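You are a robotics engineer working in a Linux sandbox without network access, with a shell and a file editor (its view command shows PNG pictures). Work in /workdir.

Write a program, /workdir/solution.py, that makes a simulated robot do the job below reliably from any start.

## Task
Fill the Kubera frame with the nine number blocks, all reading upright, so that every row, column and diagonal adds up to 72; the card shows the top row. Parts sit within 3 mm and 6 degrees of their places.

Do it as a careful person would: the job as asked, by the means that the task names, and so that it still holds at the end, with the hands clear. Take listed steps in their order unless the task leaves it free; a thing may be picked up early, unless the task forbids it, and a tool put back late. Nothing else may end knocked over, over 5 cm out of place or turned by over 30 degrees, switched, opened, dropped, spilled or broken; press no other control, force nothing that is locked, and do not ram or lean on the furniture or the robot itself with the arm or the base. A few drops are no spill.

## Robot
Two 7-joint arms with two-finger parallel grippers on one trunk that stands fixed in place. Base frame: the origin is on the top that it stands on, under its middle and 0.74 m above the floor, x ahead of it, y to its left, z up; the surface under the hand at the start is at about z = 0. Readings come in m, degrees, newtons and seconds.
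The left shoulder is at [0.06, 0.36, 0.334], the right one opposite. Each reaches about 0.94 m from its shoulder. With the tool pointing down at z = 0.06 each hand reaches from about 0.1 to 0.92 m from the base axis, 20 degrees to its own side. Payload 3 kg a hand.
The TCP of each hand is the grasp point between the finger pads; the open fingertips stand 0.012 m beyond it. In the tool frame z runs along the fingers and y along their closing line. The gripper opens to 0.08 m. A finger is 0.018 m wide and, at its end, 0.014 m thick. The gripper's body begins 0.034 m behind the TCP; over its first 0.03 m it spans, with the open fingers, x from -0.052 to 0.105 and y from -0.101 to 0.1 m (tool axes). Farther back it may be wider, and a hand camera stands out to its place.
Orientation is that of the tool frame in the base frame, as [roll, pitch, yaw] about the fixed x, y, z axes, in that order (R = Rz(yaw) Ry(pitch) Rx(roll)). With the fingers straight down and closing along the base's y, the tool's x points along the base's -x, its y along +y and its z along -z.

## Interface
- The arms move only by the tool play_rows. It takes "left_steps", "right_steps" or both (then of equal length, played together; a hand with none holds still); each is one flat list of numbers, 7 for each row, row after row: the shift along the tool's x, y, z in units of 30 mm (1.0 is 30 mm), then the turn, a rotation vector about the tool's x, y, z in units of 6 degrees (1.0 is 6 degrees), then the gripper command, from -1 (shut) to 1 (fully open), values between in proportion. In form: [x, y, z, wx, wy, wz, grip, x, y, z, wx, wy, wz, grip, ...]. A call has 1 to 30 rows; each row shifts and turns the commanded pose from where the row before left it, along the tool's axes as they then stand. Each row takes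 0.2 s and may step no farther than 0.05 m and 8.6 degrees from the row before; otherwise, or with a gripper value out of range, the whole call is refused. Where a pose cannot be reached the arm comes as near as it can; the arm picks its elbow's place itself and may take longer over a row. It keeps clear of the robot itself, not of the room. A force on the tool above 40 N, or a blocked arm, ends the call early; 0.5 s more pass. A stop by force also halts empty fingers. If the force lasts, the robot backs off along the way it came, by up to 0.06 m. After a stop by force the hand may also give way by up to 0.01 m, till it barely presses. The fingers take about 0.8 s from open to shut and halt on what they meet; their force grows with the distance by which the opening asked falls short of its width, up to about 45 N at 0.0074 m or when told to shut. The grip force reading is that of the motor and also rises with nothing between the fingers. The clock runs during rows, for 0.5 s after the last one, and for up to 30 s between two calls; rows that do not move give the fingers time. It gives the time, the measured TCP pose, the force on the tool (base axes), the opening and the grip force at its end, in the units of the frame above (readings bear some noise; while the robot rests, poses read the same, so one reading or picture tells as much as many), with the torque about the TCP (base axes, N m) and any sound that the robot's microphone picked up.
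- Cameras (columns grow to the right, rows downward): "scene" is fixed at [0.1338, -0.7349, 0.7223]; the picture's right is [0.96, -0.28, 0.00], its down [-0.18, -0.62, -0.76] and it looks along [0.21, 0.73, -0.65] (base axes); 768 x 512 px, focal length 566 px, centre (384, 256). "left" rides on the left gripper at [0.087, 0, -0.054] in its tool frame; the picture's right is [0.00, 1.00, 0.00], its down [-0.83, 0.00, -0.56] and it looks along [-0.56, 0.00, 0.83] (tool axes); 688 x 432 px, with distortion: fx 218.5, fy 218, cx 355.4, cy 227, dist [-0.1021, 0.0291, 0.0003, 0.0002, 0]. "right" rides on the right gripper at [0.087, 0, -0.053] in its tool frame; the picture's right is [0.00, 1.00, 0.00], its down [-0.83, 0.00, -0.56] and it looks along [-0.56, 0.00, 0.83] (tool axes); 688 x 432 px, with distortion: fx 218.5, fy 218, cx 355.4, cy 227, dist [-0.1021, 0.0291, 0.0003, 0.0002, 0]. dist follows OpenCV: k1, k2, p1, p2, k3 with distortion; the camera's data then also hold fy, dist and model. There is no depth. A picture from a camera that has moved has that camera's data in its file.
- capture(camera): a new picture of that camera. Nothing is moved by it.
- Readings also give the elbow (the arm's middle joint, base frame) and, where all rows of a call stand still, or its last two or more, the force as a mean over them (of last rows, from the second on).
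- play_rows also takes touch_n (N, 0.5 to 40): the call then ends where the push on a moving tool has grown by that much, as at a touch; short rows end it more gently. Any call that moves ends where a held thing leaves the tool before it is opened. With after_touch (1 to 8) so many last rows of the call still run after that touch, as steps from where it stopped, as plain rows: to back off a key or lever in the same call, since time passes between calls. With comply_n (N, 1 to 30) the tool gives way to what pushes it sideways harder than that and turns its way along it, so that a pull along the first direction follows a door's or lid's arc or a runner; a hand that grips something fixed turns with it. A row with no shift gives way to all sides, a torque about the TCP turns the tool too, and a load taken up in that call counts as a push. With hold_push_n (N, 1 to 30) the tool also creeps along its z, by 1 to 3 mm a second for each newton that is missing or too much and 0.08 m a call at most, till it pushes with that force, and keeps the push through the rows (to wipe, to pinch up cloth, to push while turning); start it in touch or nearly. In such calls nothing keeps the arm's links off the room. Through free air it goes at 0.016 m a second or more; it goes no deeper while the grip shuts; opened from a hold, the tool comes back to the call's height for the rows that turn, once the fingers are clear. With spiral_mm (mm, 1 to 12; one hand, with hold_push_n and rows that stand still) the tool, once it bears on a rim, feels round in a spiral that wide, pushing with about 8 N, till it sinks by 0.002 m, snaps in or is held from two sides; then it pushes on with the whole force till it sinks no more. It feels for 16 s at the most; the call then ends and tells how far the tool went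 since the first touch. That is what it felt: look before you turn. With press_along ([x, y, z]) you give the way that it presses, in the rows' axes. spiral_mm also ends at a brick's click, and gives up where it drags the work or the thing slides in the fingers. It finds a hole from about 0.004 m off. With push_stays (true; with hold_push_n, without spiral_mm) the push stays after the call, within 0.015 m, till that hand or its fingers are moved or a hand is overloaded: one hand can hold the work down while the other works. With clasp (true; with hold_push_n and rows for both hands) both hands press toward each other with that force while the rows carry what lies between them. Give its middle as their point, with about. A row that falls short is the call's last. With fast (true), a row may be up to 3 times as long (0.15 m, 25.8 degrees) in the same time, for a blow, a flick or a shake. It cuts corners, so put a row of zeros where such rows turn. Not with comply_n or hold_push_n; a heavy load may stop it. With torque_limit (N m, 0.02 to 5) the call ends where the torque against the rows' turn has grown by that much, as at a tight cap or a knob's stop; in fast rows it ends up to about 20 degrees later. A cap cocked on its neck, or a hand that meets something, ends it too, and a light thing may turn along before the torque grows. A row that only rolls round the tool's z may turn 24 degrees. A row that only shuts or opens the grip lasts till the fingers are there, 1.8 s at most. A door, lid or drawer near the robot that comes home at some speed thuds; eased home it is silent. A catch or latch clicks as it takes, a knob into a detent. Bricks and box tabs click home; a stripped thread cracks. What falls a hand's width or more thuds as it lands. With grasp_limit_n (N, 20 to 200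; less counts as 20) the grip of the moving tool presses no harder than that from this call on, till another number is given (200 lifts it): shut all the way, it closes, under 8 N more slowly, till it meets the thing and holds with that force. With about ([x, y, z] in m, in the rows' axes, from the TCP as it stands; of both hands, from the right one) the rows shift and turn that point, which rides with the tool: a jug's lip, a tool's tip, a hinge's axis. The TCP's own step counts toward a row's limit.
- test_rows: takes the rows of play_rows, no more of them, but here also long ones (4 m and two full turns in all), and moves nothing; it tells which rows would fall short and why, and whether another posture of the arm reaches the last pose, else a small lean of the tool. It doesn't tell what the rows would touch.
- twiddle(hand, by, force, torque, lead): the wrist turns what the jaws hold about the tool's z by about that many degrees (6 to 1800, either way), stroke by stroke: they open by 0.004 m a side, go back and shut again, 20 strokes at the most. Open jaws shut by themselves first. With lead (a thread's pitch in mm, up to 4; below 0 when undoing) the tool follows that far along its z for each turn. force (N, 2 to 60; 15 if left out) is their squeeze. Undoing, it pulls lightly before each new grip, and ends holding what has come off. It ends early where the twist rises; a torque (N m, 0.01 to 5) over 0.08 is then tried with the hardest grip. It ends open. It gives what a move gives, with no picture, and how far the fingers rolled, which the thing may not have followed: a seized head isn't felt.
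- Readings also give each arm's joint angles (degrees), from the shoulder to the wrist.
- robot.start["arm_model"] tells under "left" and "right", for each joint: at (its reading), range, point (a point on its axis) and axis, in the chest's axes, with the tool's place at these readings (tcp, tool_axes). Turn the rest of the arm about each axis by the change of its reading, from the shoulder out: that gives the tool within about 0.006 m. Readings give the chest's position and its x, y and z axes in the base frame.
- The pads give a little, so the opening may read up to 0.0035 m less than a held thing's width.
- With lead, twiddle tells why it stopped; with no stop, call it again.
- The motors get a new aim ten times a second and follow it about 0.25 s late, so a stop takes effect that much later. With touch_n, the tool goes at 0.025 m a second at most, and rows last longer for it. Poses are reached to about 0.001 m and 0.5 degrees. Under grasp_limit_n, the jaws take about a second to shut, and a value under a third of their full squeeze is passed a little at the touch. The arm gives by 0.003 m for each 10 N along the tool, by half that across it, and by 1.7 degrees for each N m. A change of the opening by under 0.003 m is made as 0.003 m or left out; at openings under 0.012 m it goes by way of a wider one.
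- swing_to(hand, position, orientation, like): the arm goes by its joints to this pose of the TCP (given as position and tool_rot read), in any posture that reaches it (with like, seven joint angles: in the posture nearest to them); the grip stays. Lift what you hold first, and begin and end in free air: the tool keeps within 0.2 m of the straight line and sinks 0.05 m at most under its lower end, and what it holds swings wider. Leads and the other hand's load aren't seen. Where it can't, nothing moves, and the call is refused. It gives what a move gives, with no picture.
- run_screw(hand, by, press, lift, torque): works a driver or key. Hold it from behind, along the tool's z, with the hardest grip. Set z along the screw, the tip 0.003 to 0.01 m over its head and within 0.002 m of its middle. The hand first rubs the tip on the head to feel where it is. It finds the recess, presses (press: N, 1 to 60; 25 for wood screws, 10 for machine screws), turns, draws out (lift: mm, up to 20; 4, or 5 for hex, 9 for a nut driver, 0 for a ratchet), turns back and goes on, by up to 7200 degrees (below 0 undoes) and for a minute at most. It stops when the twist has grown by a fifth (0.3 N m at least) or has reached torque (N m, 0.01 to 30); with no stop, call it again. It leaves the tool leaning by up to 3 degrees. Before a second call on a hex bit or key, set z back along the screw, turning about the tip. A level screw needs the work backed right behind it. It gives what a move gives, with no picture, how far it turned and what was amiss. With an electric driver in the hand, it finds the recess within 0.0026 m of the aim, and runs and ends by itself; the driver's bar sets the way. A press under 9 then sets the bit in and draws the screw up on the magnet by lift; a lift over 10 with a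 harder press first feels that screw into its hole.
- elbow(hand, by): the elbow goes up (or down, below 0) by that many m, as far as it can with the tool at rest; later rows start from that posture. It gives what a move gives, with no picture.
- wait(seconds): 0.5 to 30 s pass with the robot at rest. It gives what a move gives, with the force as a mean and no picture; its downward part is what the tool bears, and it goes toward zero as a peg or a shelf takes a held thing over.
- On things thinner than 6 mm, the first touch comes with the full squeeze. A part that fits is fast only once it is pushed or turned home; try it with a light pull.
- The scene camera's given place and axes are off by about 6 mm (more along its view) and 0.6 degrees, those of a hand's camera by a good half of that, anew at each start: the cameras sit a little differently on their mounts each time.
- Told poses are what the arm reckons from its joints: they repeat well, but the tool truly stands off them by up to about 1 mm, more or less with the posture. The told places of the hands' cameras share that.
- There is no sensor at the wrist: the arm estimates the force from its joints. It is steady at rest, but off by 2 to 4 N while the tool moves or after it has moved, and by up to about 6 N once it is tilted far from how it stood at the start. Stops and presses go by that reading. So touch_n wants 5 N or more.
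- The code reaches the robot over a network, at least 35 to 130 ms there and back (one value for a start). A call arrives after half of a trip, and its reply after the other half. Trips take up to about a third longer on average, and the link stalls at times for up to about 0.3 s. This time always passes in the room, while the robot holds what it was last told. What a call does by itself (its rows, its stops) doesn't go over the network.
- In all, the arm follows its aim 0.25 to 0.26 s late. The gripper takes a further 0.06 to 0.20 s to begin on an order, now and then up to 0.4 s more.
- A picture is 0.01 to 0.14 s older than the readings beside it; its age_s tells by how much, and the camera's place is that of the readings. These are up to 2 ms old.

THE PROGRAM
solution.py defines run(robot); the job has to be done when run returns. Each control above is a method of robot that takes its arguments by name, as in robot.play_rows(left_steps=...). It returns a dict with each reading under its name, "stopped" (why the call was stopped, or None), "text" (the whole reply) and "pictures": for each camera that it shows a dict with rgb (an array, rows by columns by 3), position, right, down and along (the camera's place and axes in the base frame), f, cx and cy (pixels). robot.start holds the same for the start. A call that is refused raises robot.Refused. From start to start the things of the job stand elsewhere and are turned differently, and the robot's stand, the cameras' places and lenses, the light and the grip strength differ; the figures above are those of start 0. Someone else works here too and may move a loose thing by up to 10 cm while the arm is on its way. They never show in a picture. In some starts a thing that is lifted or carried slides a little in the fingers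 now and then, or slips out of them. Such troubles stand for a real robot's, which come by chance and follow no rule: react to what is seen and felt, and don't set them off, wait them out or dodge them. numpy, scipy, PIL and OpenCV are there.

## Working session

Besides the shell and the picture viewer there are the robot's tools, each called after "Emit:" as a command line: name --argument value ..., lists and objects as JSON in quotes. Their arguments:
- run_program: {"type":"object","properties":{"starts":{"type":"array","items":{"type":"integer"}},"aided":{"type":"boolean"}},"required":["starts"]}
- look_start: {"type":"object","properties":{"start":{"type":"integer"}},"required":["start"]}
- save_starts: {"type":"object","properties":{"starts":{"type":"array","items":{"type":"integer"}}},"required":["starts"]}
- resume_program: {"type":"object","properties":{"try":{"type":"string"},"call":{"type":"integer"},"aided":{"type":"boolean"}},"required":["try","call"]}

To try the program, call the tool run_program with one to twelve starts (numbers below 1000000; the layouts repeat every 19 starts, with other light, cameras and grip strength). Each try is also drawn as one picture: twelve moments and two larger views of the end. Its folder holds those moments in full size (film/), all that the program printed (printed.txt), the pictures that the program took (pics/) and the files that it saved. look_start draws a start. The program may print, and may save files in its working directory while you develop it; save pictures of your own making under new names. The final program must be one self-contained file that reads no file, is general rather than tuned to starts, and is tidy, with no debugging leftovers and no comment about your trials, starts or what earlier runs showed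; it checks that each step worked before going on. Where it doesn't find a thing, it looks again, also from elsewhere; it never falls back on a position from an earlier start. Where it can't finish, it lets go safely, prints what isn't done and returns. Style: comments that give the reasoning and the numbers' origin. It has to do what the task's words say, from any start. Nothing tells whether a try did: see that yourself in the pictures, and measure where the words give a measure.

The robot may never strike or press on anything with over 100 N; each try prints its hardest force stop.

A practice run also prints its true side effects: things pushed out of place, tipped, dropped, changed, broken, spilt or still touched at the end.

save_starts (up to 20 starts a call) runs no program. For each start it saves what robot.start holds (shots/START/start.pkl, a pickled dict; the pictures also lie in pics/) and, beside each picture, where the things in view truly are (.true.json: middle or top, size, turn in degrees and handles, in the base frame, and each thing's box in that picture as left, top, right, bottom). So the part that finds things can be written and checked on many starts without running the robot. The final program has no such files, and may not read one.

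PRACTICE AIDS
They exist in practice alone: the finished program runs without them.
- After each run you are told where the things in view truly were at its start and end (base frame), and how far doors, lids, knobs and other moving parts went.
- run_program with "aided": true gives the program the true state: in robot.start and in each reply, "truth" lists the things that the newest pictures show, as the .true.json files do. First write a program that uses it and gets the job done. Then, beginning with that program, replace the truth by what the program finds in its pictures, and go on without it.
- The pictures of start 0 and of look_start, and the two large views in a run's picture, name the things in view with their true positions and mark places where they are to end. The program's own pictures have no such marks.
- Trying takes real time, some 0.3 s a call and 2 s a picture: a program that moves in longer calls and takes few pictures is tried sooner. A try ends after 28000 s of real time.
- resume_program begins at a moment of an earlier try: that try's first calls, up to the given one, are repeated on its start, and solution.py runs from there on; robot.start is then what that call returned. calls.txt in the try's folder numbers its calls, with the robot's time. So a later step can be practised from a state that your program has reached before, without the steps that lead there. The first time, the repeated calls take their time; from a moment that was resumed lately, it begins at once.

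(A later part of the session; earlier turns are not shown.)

```bash
cd /workdir/dev; cat p4_job.py
```

```text
# ---------------------------------------------------------------------------------------------
# The job
# ---------------------------------------------------------------------------------------------
# How far the fingertips reach down a block's sides.  DEEP still lets it be seated with the tips
# above the frame.  But fingers cannot open in the 16 mm between seated blocks: SHALLOW keeps the
# tips above the neighbours while the block's foot is ENTRY deep in its pocket.
DEEP, SHALLOW, ENTRY = 0.015, 0.0075, 0.0015
PROBE = 0.0045                        # this deep, a block has surely passed the pocket's rim
FINGER_GAPS = (0.0085, 0.004)         # beside a block on the way down: roomy, or else narrow
ROOMY_OPENING, RELEASE_OPENING = BLOCK + 2 * FINGER_GAPS[0], BLOCK + 0.007
OVERVIEW_Z = 0.38                     # well above the card's top at 0.27 m
HOVER = 0.055                         # from here above the grip the camera sees a block well
CARRY = PROUD + 0.017                 # a carried block's foot above the frame
TOUCH = 8                             # N; the force reading wanders by up to 4 N in motion
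# The tool may lean about its closing line; above 0 the camera rises.  Only with the first leans can
# it see and seat a block well.  Beyond the last ones, camera or gripper would meet the table.
SEATING_LEANS = (0, 15, 30)
ALL_LEANS = SEATING_LEANS + (-15, 40, 46, -28, 52)
TIPPING = 25                          # a block may be let go on its edge, tilted this much
SIX_FACES = [turn(*quarter) for quarter in ((0, 0), (90, 0), (-90, 0), (0, 90), (0, -90), (180, 0))]

# A direct move takes a block to its pocket; any other takes it to a better place on the felt and
# rolls its number up.  The side is the hand's turn about the top face's normal; halfway between the
# faces it grips across two edges.
Move = namedtuple("Move", "number hand side lean depth direct")


def grip_pose(move, block):
    """The tool's pose for a move's grip.  It leans round the middle of the pads (8 mm from the
    tips, which are 18 mm wide): from the print's normal in a direct move, else from the vertical."""
    middle = max(block_box(block).pose @ SIX_FACES, key=lambda pose: pose[2, 2]) @ turn(z=move.side)
    if not move.direct:
        middle = middle @ turn(y=bearing(middle[2, [2, 0]]))
    lean = np.radians(move.lean)
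    pads = BLOCK_HEIGHT / 2 - move.depth + 0.008 * np.cos(lean) + 0.009 * abs(np.sin(lean))
    return middle @ shift(z=pads) @ DOWN @ turn(y=move.lean) @ shift(z=0.008 - FINGERTIP)


def setting_down(held):
    """The tool's pose, up to place and heading, that puts a held block on the felt with its number
    as far up as the hand can turn it; None if the block would be left too far from lying flat."""
    def tool_at(lean):
        pose, half = block_box(DOWN @ turn(y=lean) @ held)
        return shift(*(0, 0, FELT_Z + np.abs(pose[2, :3]) @ half) - pose[:3, 3]) @ DOWN @ turn(y=lean)

    def merit(tool):
        up = (tool @ held)[2, :3]
        return round(up[2]), np.abs(up).max()
    for tool in sorted(map(tool_at, range(min(ALL_LEANS), max(ALL_LEANS) + 1)), key=merit, reverse=True):
        steady = merit(tool)[1] > np.cos(np.radians(TIPPING))
        if steady and clearance(hand_boxes(tool, FULL_OPENING), [GROUND]) > 0.003:
            return tool
    return None


def hover_over(tool):
    """As straight above a grip as the fingers can slide along the block's sides."""
    closing = tool[:3, 1]
    return shift(*HOVER * unit((0, 0, 1) - closing * closing[2])) @ tool


def thinned(poses, count):
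    return [poses[index] for index in np.unique(np.linspace(len(poses) - 1, 0, count, False).round().astype(int))]


class Job:
    def __init__(self, robot):
        self.robot = robot
        self.arms = {hand: Arm(robot, hand) for hand in HANDS}
        self.arm = self.arms["right"]     # the arm at work; the other one is parked
        self.frame = self.board = self.card = self.cells = None
        self.loose = {}                   # number: pose, of the blocks seen outside their pockets
        self.seated = set()
        self.lost = {}                    # number: last known position, till it was searched for
        self.failures = Counter()         # how often a Move came to nothing
        self.regrips = Counter()          # how often a number was set down face up

    # ----- what is where

    def place_of(self, number, lift=-POCKET_DEPTH):
        return self.frame @ seat(self.cells[number], lift)

    def block_boxes(self, without=None):
        poses = {**self.loose, **{number: self.place_of(number) for number in self.seated}}
        return [block_box(pose) for number, pose in poses.items() if number != without]

    def obstacles(self, without=None):
        boxes = FIXTURES + self.block_boxes(without)
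        if self.frame is not None:
            boxes.append(frame_box(self.frame))
        if self.card is not None:
            boxes.append(card_box(self.card))
        return boxes

    def blockers(self, frame):
        """What may hide parts of the frame if it lies at this pose."""
        poses = [*self.loose.values(), *(frame @ seat(self.cells[number]) for number in self.seated)]
        if self.arm.held is not None:
            poses.append(self.arm.tool @ self.arm.held)
        return [block_box(pose) for pose in poses] + ([] if self.card is None else [card_box(self.card)])

    def missing(self):
        return set(NUMBERS) - self.seated - set(self.loose)

    def lose(self, number, pose):
        self.lost[number] = pose[:3, 3]
        self.loose.pop(number, None)
        self.seated.discard(number)

    def note_frame(self, view):
        """Bring the frame's place up to date with a view.  False if it is not to be seen."""
        frame = find_frame(view, self.blockers, self.frame)
        if frame is not None:
            self.frame, _ = fit_frame(view, level(frame, FRAME_Z), (3, 1.5), FRAME_DOUBT, self.blockers(frame))
        return frame is not None

    def note_blocks(self, view, z=FELT_Z + BLOCK_HEIGHT):
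        """Bring the blocks' places up to date with a view.  Gives what it read."""
        found = find_blocks(view, z)
        for number, pose in list(self.loose.items()):
            if number not in found:
                reading = read_number(view, pose)
                if reading and reading.number == number:
                    found[number] = settle(view, reading)
                elif self.in_plain_view(view, pose, number):
                    self.lose(number, pose)
        if not all(self.looks_seated(view, found[number]) for number in self.seated & set(found)):
            self.note_frame(view)                     # it may be the frame that has moved
        for number, reading in found.items():
            known = self.loose.get(number)
            if self.looks_seated(view, reading):
                self.seated.add(number)
                self.loose.pop(number, None)
            elif known is None or length(reading.pose[:3, 3] - view.eye) < 0.2 or not near(known, reading.pose, 0.015, 12):
                self.seated.discard(number)
                self.loose[number] = reading.pose
        note('blocks', self, found)  #DBG
        return found

    def in_plain_view(self, view, pose, number):
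        sight = view.eye - pose[:3, 3]
        return (length(sight) < 0.35 and unit(sight) @ pose[:3, 2] > 0.5 and slant(pose[:3, 2]) < TIPPING
                and view.sees(apply(pose, FACE[::14, ::14]), self.block_boxes(number)).all())

    def looks_seated(self, view, reading):
        """Whether a block is at its place, as far as this view can tell: well across the line of
        sight, but only to some per cent along it."""
        place = self.place_of(reading.number)
        sight, error = place[:3, 3] - view.eye, reading.pose[:3, 3] - place[:3, 3]
        return (length(np.cross(error, unit(sight))) < 0.0015 + 0.006 * length(sight)
                and near(place, reading.pose, 0.002 + 0.15 * length(sight) ** 2, 6))

    def reads_seated(self, view, number):
        reading = read_number(view, self.place_of(number))
        note('seated', self, number, reading)  #DBG
        return reading and reading.number == number and self.looks_seated(view, reading)

    # ----- getting about

    def clear(self, arm, poses, held=None, number=None):
        obstacles = self.obstacles(number) + [GROUND]
        return all(clearance(arm.boxes(pose, held), obstacles) > 0.002 for pose in poses)

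    def route(self, arm, start, goal, held=None, number=None):
        """A clear way for the hand, or None.  Detours go up, or toward the middle of the free
        strip between the robot and the card."""
        middle = 0.35 if self.card is None else (0.1 + self.card[0, 3]) / 2
        for inward, up in ((0, 0), (0.04, 0), (0, 0.04), (0.08, 0.04), (0.05, 0.12)):
            stops = [shift(np.clip(middle - pose[0, 3], -inward, inward), 0, up) @ pose
                     for pose in (start, goal) if inward or up]
            poses = [pose for leg in zip([start] + stops, stops + [goal]) for pose in arm.sweep(*leg)]
            if self.clear(arm, poses, held, number):
                return poses
        return None

    def travel(self, goal, number=None):
        poses = self.route(self.arm, self.arm.aim, goal, self.arm.held, number)
        if poses is None:
            raise Setback("there is no clear way")
        self.arm.move(poses)

    def park(self):
        """High before its own shoulder, an arm leaves the whole table to the other one.  There it
        also has room to get back into the upright posture."""
        arm = self.arm
        goal = shift(0.42, 0.44 * SIDE[arm.hand], 0.66) @ DOWN
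        poses = self.route(arm, arm.aim, goal)
        if not (poses and arm.reaches(thinned(poses, 20)) and arm.play(poses)):
            poses = arm.rise(0.55)
            if not self.clear(arm, poses[1:]):
                raise Setback(f"the {arm.hand} arm has no clear way up")
            arm.move(poses)
        if abs(arm.joints[2]) > 30 or arm.twisted() or not near(arm.tool, goal, 0.02, 5):
            arm.swing(goal)
        self.travel(goal)
        arm.set_opening(FULL_OPENING)

    def take_over(self, hand):
        """Let this arm work from now on."""
        if self.arm.hand != hand or self.arm.twisted():
            self.park()
        self.arm = self.arms[hand]
        if not self.arm.calibrated:
            self.calibrate_camera()

    def look_at(self, point, distance, heading=None, leans=(25, 10)):
        """A view of a point from above, or None if the arm at work can get none.  The point is put
        8 degrees above the picture's middle, away from the fingers."""
        arm, choices = self.arm, []
        heading = arm.heading(arm.aim)[0] if heading is None else heading
        for change, lean in itertools.product(range(-180, 180, 30), leans):
            tool = turn(z=heading + change) @ DOWN @ turn(y=lean)
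            tool = moved_to(tool, point - apply(tool @ arm.camera_on_tool @ turn(x=8), (0, 0, distance)))
            cost = abs(arm.heading(tool)[0] - heading) / 90 + leans.index(lean) + 2 * arm.strain(tool)
            choices.append((cost, tool))
        for cost, tool in sorted(choices, key=lambda choice: choice[0])[:12]:
            poses = self.route(arm, arm.aim, tool, arm.held) if cost < np.inf else None
            if poses and arm.reaches(thinned(poses, 12)):
                arm.move(poses)
                return arm.look()
        return None

    def look_round(self, point, distance, leans):
        """Views of a point from three sides, as far as the arm can get them."""
        side = SIDE[self.arm.hand]
        middle = bearing(point - self.arm.shoulder) - 45 * side
        views = [self.look_at(point, distance, middle + change * side, leans) for change in (100, 0, -100)]
        return [view for view in views if view]

    # ----- looking

    def first_look(self):
        """Find the card, the frame and the board, from well above all of them."""
        for arm in self.arms.values():
            arm.move([shift(z=max(0, OVERVIEW_Z - arm.aim[2, 3])) @ arm.aim])
        self.park()
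        arm = self.arm = self.arms["left"]
        for x, y, lean in ((0.38, 0, -8), (0.38, -0.08, 20), (0.36, -0.2, -12), (0.36, 0.15, -12),
                           (0.4, 0.15, 20), (0.35, -0.25, 20), (0.46, 0, -15), (0.28, 0, -5)):
            self.travel(shift(x, y, OVERVIEW_Z) @ DOWN @ turn(y=lean))
            view = arm.look()
            if self.cells is None and (card := find_card(view)):
                self.card, self.cells = card[0], magic_square(card[1])
            if self.board is None and (frame := find_frame(view, self.blockers, self.frame)) is not None:
                self.frame, self.board = frame, find_board(view, frame)
            note('first', self)  #DBG
            if self.cells and self.board is not None:
                return
        raise GiveUp("the card's top row or the frame on its board was not found")

    def calibrate_camera(self):
        """The told mount is off by some mm, and a pocket has 0.5 mm of play: view the frame from
        three sides.  If the views disagree, the frame was moved in between."""
        arm = self.arm
        for distance in (0.2, 0.24, 0.18):
            views, frames = [], []
            for view in self.look_round(self.frame[:3, 3], distance, (10, 25, 0)):
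                frame = find_frame(view, self.blockers, self.frame)
                if frame is not None:
                    self.frame = frame
                    views.append(view)
                    frames.append(frame)
            if len(views) == 3:
                mount, frame, misfit = calibrate(views, frames, self.blockers(self.frame))
                note('mount', arm.hand, mount, frame[:3, 3] * 1000, misfit)  #DBG
                if misfit < 4:
                    arm.mount, arm.calibrated, self.frame = mount, True, frame
                    return
        raise Setback(f"the {arm.hand} camera could not be calibrated on the frame")

    def refind_frame(self):
        for distance, change in ((0.22, 0), (0.3, 60), (0.36, -120)):
            view = self.look_at(self.frame[:3, 3], distance, self.arm.heading(self.arm.aim)[0] + change)
            if view and self.note_frame(view):
                return view
        raise Setback("the frame is not to be seen")

    def glance(self, spot):
        """Look for numbers round a spot.  False if the arm gets no view of it."""
        view = self.look_at(spot, 0.24)
        if view:
            self.note_blocks(view)
            if self.missing() & set(self.lost):
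                self.note_blocks(view, FRAME_Z + BLOCK_HEIGHT + PROUD / 2)       # fallen on the frame
        return view is not None

    def inspect(self, spot):
        """Look for tumbled blocks round a spot.  False if the arm gets too few views of it."""
        views = self.look_round(spot, 0.22, (0, 10, 25))
        for view in views:
            self.note_blocks(view)
< truncated lines 294-379 >
...in ((True, 90, SEATING_LEANS), (False, 45, ALL_LEANS))
                 for choice in itertools.product(self.loose, HANDS, range(0, 360, step), leans, (DEEP, SHALLOW))]
        costs = {move: self.cost(move) for move in moves}
        return sorted((move for move in moves if costs[move] < np.inf), key=costs.get)

    def lifted(self, tool, held):
        """The pose straight above a grip from which the block can be carried off."""
        foot = FELT_Z + clearance([block_box(tool @ held)], [GROUND])
        return shift(z=max(0.03, FRAME_Z + CARRY - foot)) @ tool

    def rehearsals(self, move):
        """Poses along the whole of a move, for each of a few ends to which nothing is in its way."""
        arm, number = self.arms[move.hand], move.number
        first = grip_pose(move, self.loose[number])
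        held = inverse(first) @ self.loose[number]
        if self.approach_opening(move) is None:
            return
        if move.direct:
            lift = self.release_lift(number, held)
            ends = [] if lift is None else [self.place_of(number, lift) @ inverse(held)]
        else:
            ends = itertools.islice(self.resting_places(arm, number, held), 0, 12, 3)
        for last in ends:
            there = self.route(arm, arm.aim, hover_over(first))
            across = self.route(arm, self.lifted(first, held), self.lifted(last, held), held, number)
            if there and across:
                yield thinned(there, 12) + [first], [self.lifted(first, held)] + thinned(across, 12) + [last]

    def choose(self):
        """The best move that is clear and in reach, with its arm made ready; None if there is none."""
        for move in self.moves():
            arm = self.arms[move.hand]
            if any(self.rehearsals(move)):
                self.take_over(move.hand)
                for fetch, carry in self.rehearsals(move):
                    if arm.reaches(fetch + carry):
                        return move
                    if not arm.reaches(fetch):
                        break
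                self.failures[move] += 1
        return None

    # ----- handling a block

    def pick(self, move):
        """Grip the block and lift it.  It is looked at afresh, since it may have been moved."""
        arm, number = self.arm, move.number
        expected = self.loose[number]
        self.travel(hover_over(grip_pose(move, expected)))
        arm.set_opening(ROOMY_OPENING)
        view = arm.look()
        if number not in self.note_blocks(view):
            self.lose(number, expected)
            score, middle = fit_outline([view], [block_box(expected).pose], (1.5, 1.5, 0, 0, 0, 2))
            note('hover outline', score, (middle - block_box(expected).pose)[:3, 3] * 1000)  #DBG
            # From so near, the fingers hide a part of the outline.
            if score > 0.75 * OUTLINED and not move.direct:
                self.loose[number] = middle @ shift(z=BLOCK_HEIGHT / 2)
        if number not in self.loose or not near(expected, self.loose[number], 0.025, 12):
            raise Setback(f"block {number} is not where it was")
        opening = self.approach_opening(move)
        if opening is None:
            raise Setback(f"there is no room to grip block {number} that way")
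        block = self.loose[number]
        tool = grip_pose(move, block)
        self.lose(number, block)
        arm.set_opening(opening)
        arm.move([hover_over(tool), tool], 0.005, touch_n=TOUCH)
        arm.set_opening(0)
        arm.held = inverse(tool) @ block
        if not arm.grips_block():
            raise Setback(f"the fingers did not close on block {number}")
        self.measure_held(arm.look(), number)
        arm.move([self.lifted(tool, arm.held)], 0.015)

    def measure_held(self, view, number):
        """See how the block sits in the fingers.  False if its number cannot be read."""
        pose = read_held(view, self.arm.held, number)
        if pose is not None:
            note('held', self, view, Reading(number, pose, 1))  #DBG
            self.arm.held = inverse(view.tool) @ pose
        return pose is not None

    def measure_at_pocket(self, number):
        """Measure the held block and the frame in one picture, so that the camera's errors cancel.
        False if the frame is not where it was."""
        view = self.arm.look()
        frame, share = fit_frame(view, level(self.frame, FRAME_Z), (5, 3, 1.5), FRAME_DOUBT, self.blockers(self.frame))
        note('frame', frame[:3, 3] * 1000, rotation_vector(turn(z=90) @ frame), share, frame_edges(view, frame, 1.5, self.blockers(frame)).expected)  #DBG
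        if share > BORNE_OUT:
            self.frame = frame
        if not self.measure_held(view, number):
            raise Setback(f"block {number} cannot be read in the fingers")
        # A nearly full frame shows few edges; then its blocks vouch for it.
        return share > BORNE_OUT or any(self.reads_seated(view, other) for other in self.seated)

    def bring_over_pocket(self, number):
        """Carry the block to 6 mm above its pocket and measure it there."""
        arm = self.arm
        for _ in range(3):
            self.travel(self.place_of(number, CARRY) @ inverse(arm.held))
            if self.measure_at_pocket(number):
                if self.release_lift(number, arm.held) is None:
                    raise Setback(f"block {number} cannot be seated from this grip")
                down = [self.place_of(number, lift) @ inverse(arm.held) for lift in (CARRY - 0.005, 0.006)]
                if arm.play(down, 0.005, touch_n=TOUCH) and self.measure_at_pocket(number):
                    return
                arm.move([self.lifted(arm.aim, arm.held)], 0.015)
            self.refind_frame()
        raise Setback(f"block {number} could not be brought to its pocket")

    def line_up(self, number):
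        """Bring the block's foot to 1.5 mm above its pocket; False if it touches something.  The
        joints stick by some tenths of a mm, so each correction ends in the same plain descent."""
        arm = self.arm
        aim = goal = self.place_of(number, 0.0015) @ inverse(arm.held)
        for gain in (0.7, 0.5, 0.4, 0.4):
            if not arm.play([shift(z=0.004) @ aim, aim], 0.002, touch_n=TOUCH):
                return False
            error = inverse(goal @ arm.held) @ arm.tool @ arm.held
            sideways = apply(error, (0, 0, -BLOCK_HEIGHT))[:2]
            note('lineup', sideways * 1000, rotation_vector(error))  #DBG
            if np.abs(sideways).max() < 0.0003 and abs(rotation_vector(error)[2]) < 0.4:
                break
            miss = inverse(arm.tool) @ goal
            aim = aim @ shift(*miss[:3, 3] * gain) @ turn(*rotation_vector(miss) * gain)
        return True

    def foot_lift(self):
        return (inverse(self.frame) @ self.arm.tool @ self.arm.held)[2, 3] - BLOCK_HEIGHT

    def feed_in(self, number, feel):
        """Lower the block till it can be let go.  False if it has come down on the rim instead and,
        if it may feel round, has not found the pocket that way either."""
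        arm, lift = self.arm, self.release_lift(number, self.arm.held)
        if lift is None:
            raise Setback(f"block {number} cannot be seated from this grip")
        arm.play([shift(z=min(lift, -PROBE) - self.foot_lift()) @ arm.aim], 0.001, touch_n=11 if feel else 6)
        note('entry', lift, self.foot_lift() * 1000, arm.force)  #DBG
        if feel and self.foot_lift() > -0.6 * PROBE:
            arm.play([arm.aim], hold_push_n=TOUCH, spiral_mm=2.5, press_along=(-arm.aim[2, :3]).tolist())
            arm.aim = arm.tool
            self.measure_at_pocket(number)            # the frame may have been dragged a little
        # On the rim the block may also have given way in the fingers, so look before letting go.
        if self.foot_lift() > -0.6 * PROBE or not self.measure_held(arm.look(), number):
            return False
        if self.foot_lift() > -0.55 * PROBE or slant((arm.tool @ arm.held)[:3, 2]) > 3:
            return False
        if self.foot_lift() < lift - 0.0003:
            arm.play([shift(z=lift - self.foot_lift()) @ arm.aim])
        return True

    def insert(self, number):
        """Put the held block into its pocket.  If it lands on the rim, lift it and measure anew."""
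        arm = self.arm
        self.bring_over_pocket(number)
        for feel in (False, True, True, True):
            if self.line_up(number) and self.feed_in(number, feel):
                self.lose(number, self.place_of(number))
                self.let_go(RELEASE_OPENING, 0.032)
                return
            arm.move([shift(z=max(0.003, 0.006 - self.foot_lift())) @ arm.aim], 0.003)
            if not self.measure_at_pocket(number):
                arm.move([self.lifted(arm.aim, arm.held)], 0.015)
                self.bring_over_pocket(number)
        raise Setback(f"block {number} does not enter its pocket")

    def let_go(self, opening, rise):
        arm = self.arm
        arm.held = None
        arm.set_opening(opening)
        way = hover_over(arm.aim)[:3, 3] - arm.aim[:3, 3]
        arm.move([shift(*way * rise / HOVER) @ arm.aim], 0.012)

    def press(self, number):
        """Press the block down with the shut fingers, as the card asks.  It counts as seated if
        they find it at the right height and it then reads right."""
        arm = self.arm
        arm.set_opening(0)
        top = self.place_of(number)[:3, 3]
        tips = [apply(arm.aim, (x, 0, FINGERTIP)) for x in (-0.009, 0.009)]
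        contact = np.mean(tips, 0) if slant(-arm.aim[:3, 2]) < 5 else min(tips, key=lambda tip: tip[2])
        tool = shift(*(top - contact)) @ arm.aim
        if arm.play([shift(z=0.014) @ tool, shift(z=0.002) @ tool], 0.003, touch_n=TOUCH):
            arm.play([shift(z=-0.0035) @ tool], 0.0007, touch_n=TOUCH)
        height = arm.tool[2, 3] - tool[2, 3]
        note('press', height * 1000, arm.force)  #DBG
        arm.move([shift(z=0.045) @ tool], 0.02)
        arm.set_opening(ROOMY_OPENING)                # shut, the fingers would hide the number
        if height > 0.0015 or not self.reads_seated(arm.look(), number):
            raise Setback(f"block {number} is not seated")
        self.seated.add(number)

    def set_down(self, number):
        """Put the held block on free felt, or failing that right here, and see how it lies."""
        arm = self.arm
        self.regrips[number] += slant((arm.tool @ arm.held)[:3, 2]) < 45
        for tool in itertools.islice(self.resting_places(arm, number, arm.held), 60):
            poses = self.route(arm, arm.aim, self.lifted(tool, arm.held), arm.held)
            if poses and arm.reaches(thinned(poses, 20) + [tool]):
                arm.move(poses)
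                break
        self.lower_and_let_go(number)
        self.note_blocks(arm.look())

    def lower_and_let_go(self, number):
        """Lower the held block till it touches, slowly for the last 10 mm, and open."""
        arm = self.arm
        self.measure_held(arm.look(), number)
        gap = clearance([block_box(arm.tool @ arm.held)], [GROUND])
        if arm.play([shift(z=min(0, 0.01 - gap)) @ arm.aim], 0.004, touch_n=TOUCH):
            arm.play([shift(z=-0.0125) @ arm.aim], 0.0012, touch_n=6)
        self.lose(number, arm.tool @ arm.held)
        self.let_go(min(FULL_OPENING, arm.opening + 2 * FINGER_GAPS[0]), HOVER)

    def recover(self, number):
        """After a setback: get the hand up and empty."""
        arm = self.arm
        arm.aim = arm.tool
        if arm.grips_block():
            arm.play([self.lifted(arm.aim, arm.held)], 0.015)
            self.set_down(number)
            return
        if arm.held is not None:
            self.lose(number, arm.tool @ arm.held)
        opening = min(FULL_OPENING, arm.opening + 0.008) if arm.opening > 0.005 else 0
        try:
            self.let_go(opening, max(0.01, 0.11 - arm.aim[2, 3]))
        except Setback:
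            self.park()
        arm.set_opening(FULL_OPENING)

    # ----- the whole

    def confirm(self):
        """A last look at the frame: keep as seated only what reads right in its pocket."""
        unseen = set(self.seated)
        view = self.refind_frame()
        for change in (0, 90, -90):
            if change and unseen:
                view = self.look_at(self.frame[:3, 3], 0.2, self.arm.heading(self.arm.aim)[0] + change)
            unseen = {number for number in unseen if not (view and self.reads_seated(view, number))}
        for number in unseen:
            self.lose(number, self.place_of(number))
        return not unseen

    def start_afresh(self):
        """With no move in sight: forget the loose blocks and what has failed, and look for them all."""
        if self.seated or self.loose:
            self.park()
            self.refind_frame()
        self.loose.clear()
        self.failures.clear()
        self.survey()

    def work(self):
        """One block a round, with rounds to spare for setbacks and for blocks that need two grips."""
        self.first_look()
        move, upset, fresh_starts = None, False, 4
        for _ in range(50):
            try:
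                if upset:
                    self.recover(move and move.number)
                move, upset = None, False
                if len(self.seated) == len(NUMBERS) and self.confirm():
                    return
                if self.missing() & set(self.lost):
                    self.survey()
                move = self.choose()
                note('MOVE', move)  #DBG
                if move:
                    self.pick(move)
                    if move.direct:
                        self.insert(move.number)
                        self.press(move.number)
                    else:
                        self.set_down(move.number)
                elif fresh_starts:
                    fresh_starts -= 1
                    self.start_afresh()
                else:
                    raise GiveUp("the other blocks cannot be found or reached")
            except (Setback, self.robot.Refused) as setback:
                print(f"Setback: {setback}.")
                note('SETBACK', setback)  #DBG
                self.failures[move] += 0.5
                upset = True
        raise GiveUp("there were too many setbacks")

    def withdraw(self):
        """End with the hands empty and clear of everything."""
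        self.arm.aim = self.arm.tool
        if self.arm.grips_block():
            self.lower_and_let_go(None)
        self.arm.held = None
        self.park()


def run(robot):
    robot = Recorder(robot)  #DBG
    job = Job(robot)
    for step in (job.work, job.withdraw):
        try:
            step()
        except (GiveUp, Setback, robot.Refused) as trouble:
            print(f"Cannot go on: {trouble}.")
    undone = sorted(set(NUMBERS) - job.seated)
    print(f"Not done: blocks {undone} are not in their pockets." if undone else "The square is complete.")
```

```bash
cd /workdir/dev; sed -n 288,385p p4_job.py; cat p3_arm.py
```

```text
    def inspect(self, spot):
        """Look for tumbled blocks round a spot.  False if the arm gets too few views of it."""
        views = self.look_round(spot, 0.22, (0, 10, 25))
        for view in views:
            self.note_blocks(view)
        while len(views) > 1 and self.missing():
            pose = find_tumbled(views, spot, self.obstacles())
            if pose is None:
                break
            # If it is another of the missing blocks, that will show once its number is up.
            self.loose[max(self.missing(), key=lambda number: number in self.lost)] = pose
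        return len(views) > 1

    def survey(self):
        """Look where blocks were lost, then over the board and round it, till all are found."""
        lost = [position for number, position in self.lost.items() if number in self.missing()]
        board = [apply(self.board, (x, y, 0)) for x, y in (
            (-0.21, 0), (0.21, 0), (0, 0), (0.2, 0.13), (-0.2, 0.13), (0.2, -0.13), (-0.2, -0.13),
            (0.33, 0), (-0.33, 0), (0, 0.15), (0, -0.15), (0.44, 0), (-0.44, 0))]
        for spots, look in itertools.product((lost, board), (self.glance, self.inspect)):
            for hand in sorted(HANDS, key=lambda hand: hand != self.arm.hand):
                if spots and self.missing():
                    self.take_over(hand)
                    spots = [spot for spot in spots
                             if self.missing() and not look(np.array([*spot[:2], FELT_Z + BLOCK_HEIGHT]))]
        self.lost.clear()

    # ----- choosing a move

    def approach_opening(self, move):
        """The widest opening with which the hand gets down to the block untouched, or None."""
        tool = grip_pose(move, self.loose[move.number])
        way = hover_over(tool)[:3, 3] - tool[:3, 3]
        obstacles = self.obstacles(move.number) + [GROUND]
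        for gap, room in zip(FINGER_GAPS, (0.003, 0.0015)):
            opening = breadth(inverse(tool) @ self.loose[move.number]) + 2 * gap
            if all(clearance(hand_boxes(shift(*way * part) @ tool, opening), obstacles) > room
                   for part in (0, 0.3, 0.6, 1)):
                return opening
        return None

    def release_lift(self, number, held):
        """The lowest lift in its pocket at which the fingers can let go of the block, or None."""
        obstacles = self.obstacles(number)
        if clearance([block_box(self.place_of(number, lift)) for lift in (0, CARRY)], self.block_boxes(number)) > 0.002:
            for lift in np.linspace(-POCKET_DEPTH, -ENTRY, 22):
                tool = self.place_of(number, lift) @ inverse(held)
                if clearance(hand_boxes(tool, RELEASE_OPENING), obstacles) > 0.0006:
                    return lift
        return None

    def resting_places(self, arm, number, held):
        """Poses of the tool that set the held block down on free felt, the handiest first."""
        obstacles, choices, posture = self.obstacles(number), [], setting_down(held)
        if posture is None:
            return
        for x, y in itertools.product(centred(16, 0.03), centred(7, 0.03)):
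            spot = self.board @ shift(x, y, BLOCK_HEIGHT)
            room = clearance([block_box(spot)], obstacles)
            if room > 0.02:
                # Both arms work most freely about 0.5 m from their shoulders.
                cost = sum(abs(length((spot[:3, 3] - one.shoulder)[:2]) - 0.5) for one in self.arms.values())
                for heading in range(0, 360, 45):
                    tool = shift(*spot[:2, 3]) @ turn(z=heading) @ posture
                    choices.append((5 * cost - 40 * min(room, 0.06) + arm.strain(tool), tool))
        for cost, tool in sorted(choices, key=lambda choice: choice[0]):
            if cost < np.inf and clearance(hand_boxes(tool, FULL_OPENING), obstacles) > 0.004:
                yield tool

    def cost(self, move):
        """Tumbled blocks come first, then the corners, the edges and last the middle: then only that
        one has to pass between neighbours.  Among equals, the plainest grip is the best."""
        arm, block = self.arms[move.hand], self.loose[move.number]
        tool = grip_pose(move, block)
        held, across_edges = inverse(tool) @ block, move.side % 90 != 0
        if self.failures[move] >= 3 or abs(tool[2, 1]) > 0.6 or slant(-tool[:3, 2]) > 60:
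            return np.inf
        cost = 4 * (move.depth == SHALLOW) + abs(move.lean) / 12 + 3 * across_edges + 3 * self.failures[move]
        cost += 1.2 * (arm is not self.arm) + max(arm.strain(tool), arm.strain(hover_over(tool)))
        if slant(block[:3, 2]) > 45:
            # One move can roll a block by a quarter turn; any that falls short of it is put off.
            posture = None if move.direct or across_edges else setting_down(held)
            return np.inf if posture is None else cost + 20 * (min(1, block[2, 2] + 1) - (posture @ held)[2, 2])
        cost += 12 + 12 * self.cells[move.number].count(1)
        if not move.direct:
            return cost + 4 + 8 * self.regrips[move.number]
        return cost + max(arm.strain(self.place_of(move.number, lift) @ inverse(held)) for lift in (0, CARRY))

    def moves(self):
        """All ways to move a loose block, the best first."""
        moves = [Move(*choice, direct) for direct, step, leans in ((True, 90, SEATING_LEANS), (False, 45, ALL_LEANS))
                 for choice in itertools.product(self.loose, HANDS, range(0, 360, step), leans, (DEEP, SHALLOW))]
        costs = {move: self.cost(move) for move in moves}
        return sorted((move for move in moves if costs[move] < np.inf), key=costs.get)

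    def lifted(self, tool, held):
        """The pose straight above a grip from which the block can be carried off."""


# ---------------------------------------------------------------------------------------------
# Moving an arm
# ---------------------------------------------------------------------------------------------
class Setback(Exception):
    """A step did not work; the job can go on after another look."""


class GiveUp(Exception):
    """The job cannot be finished."""


class Arm:
    def __init__(self, robot, hand):
        self.robot, self.hand = robot, hand
        self.shoulder = np.add(robot.start["chest position"], robot.start["arm_model"][hand]["point"][0])
        self.take(robot.start)
        self.aim = self.tool              # the commanded pose, from which the next row steps
        self.grip = 1.0
        self.camera_on_tool = inverse(self.tool) @ camera_pose(robot.start["pictures"][hand])
        self.mount = np.zeros(7)
        self.calibrated = False
        self.held = None                  # pose of the gripped block in the tool's axes

    def take(self, reply):
        self.tool = shift(*reply[self.hand + "_position"])
        self.tool[:3, :3] = Rotation.from_euler("xyz", reply[self.hand + "_tool_rot"], degrees=True).as_matrix()
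        self.force = np.array(reply[self.hand + "_wrist_force"])
        self.opening = reply[self.hand + "_opening"]
        self.joints = reply[self.hand + "_joint angles"]

    def look(self):
        picture = self.robot.capture(camera=self.hand)["pictures"][self.hand]
        return View(picture, self.tool, self.opening, self.camera_on_tool, self.mount)

    def grips_block(self):
        """The pads give, so a block reads up to 3.5 mm narrower than it is."""
        return self.held is not None and -0.0045 < self.opening - breadth(self.held) < 0.0015

    def boxes(self, tool, held=None):
        if held is None:
            return hand_boxes(tool, self.opening)
        return hand_boxes(tool, breadth(held)) + [block_box(tool @ held)]

    def wrist_offset(self, tool):
        """From the shoulder to the last joint, which lies 0.207 m behind the TCP."""
        return tool[:3, 3] - 0.207 * tool[:3, 2] - self.shoulder

    def heading(self, tool):
        """The tool's turn about the vertical, and how far that winds the last joint from the
        middle of its range.  That middle lies 45 degrees inward of the arm's direction."""
        _, _, z, w = Rotation.from_matrix((DOWN @ tool)[:3, :3]).as_quat()
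        middle = bearing(self.wrist_offset(tool)) - 45 * SIDE[self.hand]
        wound = wrap(-2 * np.degrees(np.arctan2(z, w)) - middle)
        return middle + wound, wound

    def strain(self, tool):
        """A quick guess at how awkward a pose is: 0 if easy, about 1 at a limit, infinite beyond.
        By the arm's model, upper arm and forearm are 0.327 and 0.393 m long and the wrist's middle
        lies 0.088 m short of the last joint, which turns by 164 degrees either way."""
        offset, axis = self.wrist_offset(tool), tool[:3, 2]
        outward = unit(offset * (1, 1, 0))
        wrist = offset - 0.088 * unit(outward - axis * (outward @ axis))
        span, wound = length(wrist), abs(self.heading(tool)[1])
        if not 0.195 < span < 0.716 or wound > 160:
            return np.inf
        # With the tool in line with the forearm's axis (12 degrees off its line) the wrist flips.
        forearm = slant(unit(wrist)) + np.degrees(np.arccos((span**2 + 0.393**2 - 0.327**2) / (2 * span * 0.393)))
        bend = 90 - bearing((axis @ outward, axis[2])) - forearm - 12
        return (max(0, (0.23 - span) / 0.03, (span - 0.68) / 0.03) + max(0, (wound - 130) / 25)
                + max(0, (15 - bend) / 8))

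    def sweep(self, start, goal, step=0.035):
        """Poses from start to goal that turn the way the last joint allows and swerve round the
        arm's own shoulder."""
        headings = [self.heading(pose)[0] for pose in (start, goal)]
        ends = np.array([[*pose[:3, 3], heading, *rotation_vector(inverse(turn(z=heading) @ DOWN) @ pose)]
                         for pose, heading in zip((start, goal), headings)])
        change = ends[1] - ends[0]
        count = int(max(length(change[:3]) / step, length(change[3:]) / 7.5)) + 1
        least = min(0.42, *(length(self.wrist_offset(pose)[:2]) for pose in (start, goal)))
        poses = []
        for between in np.linspace(*ends, count + 1)[1:]:
            pose = shift(*between[:3]) @ turn(z=between[3]) @ DOWN @ turn(*between[4:])
            outward = self.wrist_offset(pose)[:2]
            poses.append(shift(*unit(outward) * max(0, least - length(outward))) @ pose)
        return poses

    def steps(self, poses):
        """The rows that lead from the aim through these poses, as the argument of a call."""
        numbers = []
        for before, after in zip([self.aim] + poses, poses):
            step = inverse(before) @ after
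            numbers += [*step[:3, 3] / 0.03, *rotation_vector(step) / 6, self.grip]
        return {self.hand + "_steps": [float(number) for number in numbers]}

    def reaches(self, poses):
        """Whether the robot itself finds all these poses in reach, one after the other."""
        try:
            reply = self.robot.test_rows(**self.steps(poses))
        except self.robot.Refused:
            return False
        return "short" not in reply["text"]

    def play(self, poses, step=0.045, **options):
        """Go through the poses in rows no longer than step.  False if something stopped the arm."""
        rows = []
        for before, after in zip([self.aim] + poses, poses):
            way = inverse(before) @ after
            count = int(max(length(way[:3, 3]) / step, length(rotation_vector(way)) / 8.4)) + 1
            rows += [before @ shift(*way[:3, 3] * part) @ turn(*rotation_vector(way) * part)
                     for part in np.arange(1, count + 1) / count]
        for first in range(0, len(rows), 30):
            reply = self.robot.play_rows(**self.steps(rows[first:first + 30]), **options)
            self.take(reply)
            ended_early = reply["stopped"] or "out of reach" in reply["text"]
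            self.aim = self.tool if ended_early else rows[first:first + 30][-1]
            if self.held is not None and not self.grips_block():
                raise Setback("the block left the fingers")
            if ended_early:
                return False
        return True

    def move(self, poses, step=0.045, **options):
        """Go through free air, and make sure of having arrived."""
        if not (self.play(poses, step, **options) and near(self.tool, poses[-1], 0.012, 3)):
            raise Setback(f"the {self.hand} hand was stopped on its way")
        # Rows are relative, so errors in the aim would add up: draw it toward the reading.  A gap
        # of under a millimetre is mostly the joints sticking, and counts only in part.
        gap = inverse(self.aim) @ self.tool
        share = np.clip(length(gap[:3, 3]) / 0.002, 0.3, 1)
        self.aim = self.aim @ shift(*gap[:3, 3] * share) @ turn(*rotation_vector(gap) * 0.3)

    def twisted(self):
        """Whether shoulder or wrist has drifted far from the upright posture."""
        return abs(self.joints[2]) > 120 or abs(self.joints[4]) > 100

    def rise(self, z):
        """Poses that swing the whole arm up about its shoulder, which any posture allows."""
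        axis, poses = unit(np.cross(self.wrist_offset(self.aim), (0, 0, 1))), [self.aim]
        while poses[-1][2, 3] < z and len(poses) < 30:
            poses.append(shift(*self.shoulder) @ turn(*3 * axis) @ shift(*-self.shoulder) @ poses[-1])
        return poses

    def swing(self, goal):
        """High in free air, go by the joints to a pose, in the upright posture if that can be done."""
        angles = Rotation.from_matrix(goal[:3, :3]).as_euler("xyz", degrees=True)
        try:
            self.take(self.robot.swing_to(hand=self.hand, position=goal[:3, 3].tolist(),
                                          orientation=angles.tolist(), like=[0, -25, 0, 92, 0, 112, 0]))
        except self.robot.Refused:
            return
        self.aim = self.tool

    def set_opening(self, opening):
        grip = 2 * opening / FULL_OPENING - 1
        if grip != self.grip:
            self.grip = grip
            self.play([self.aim])
```

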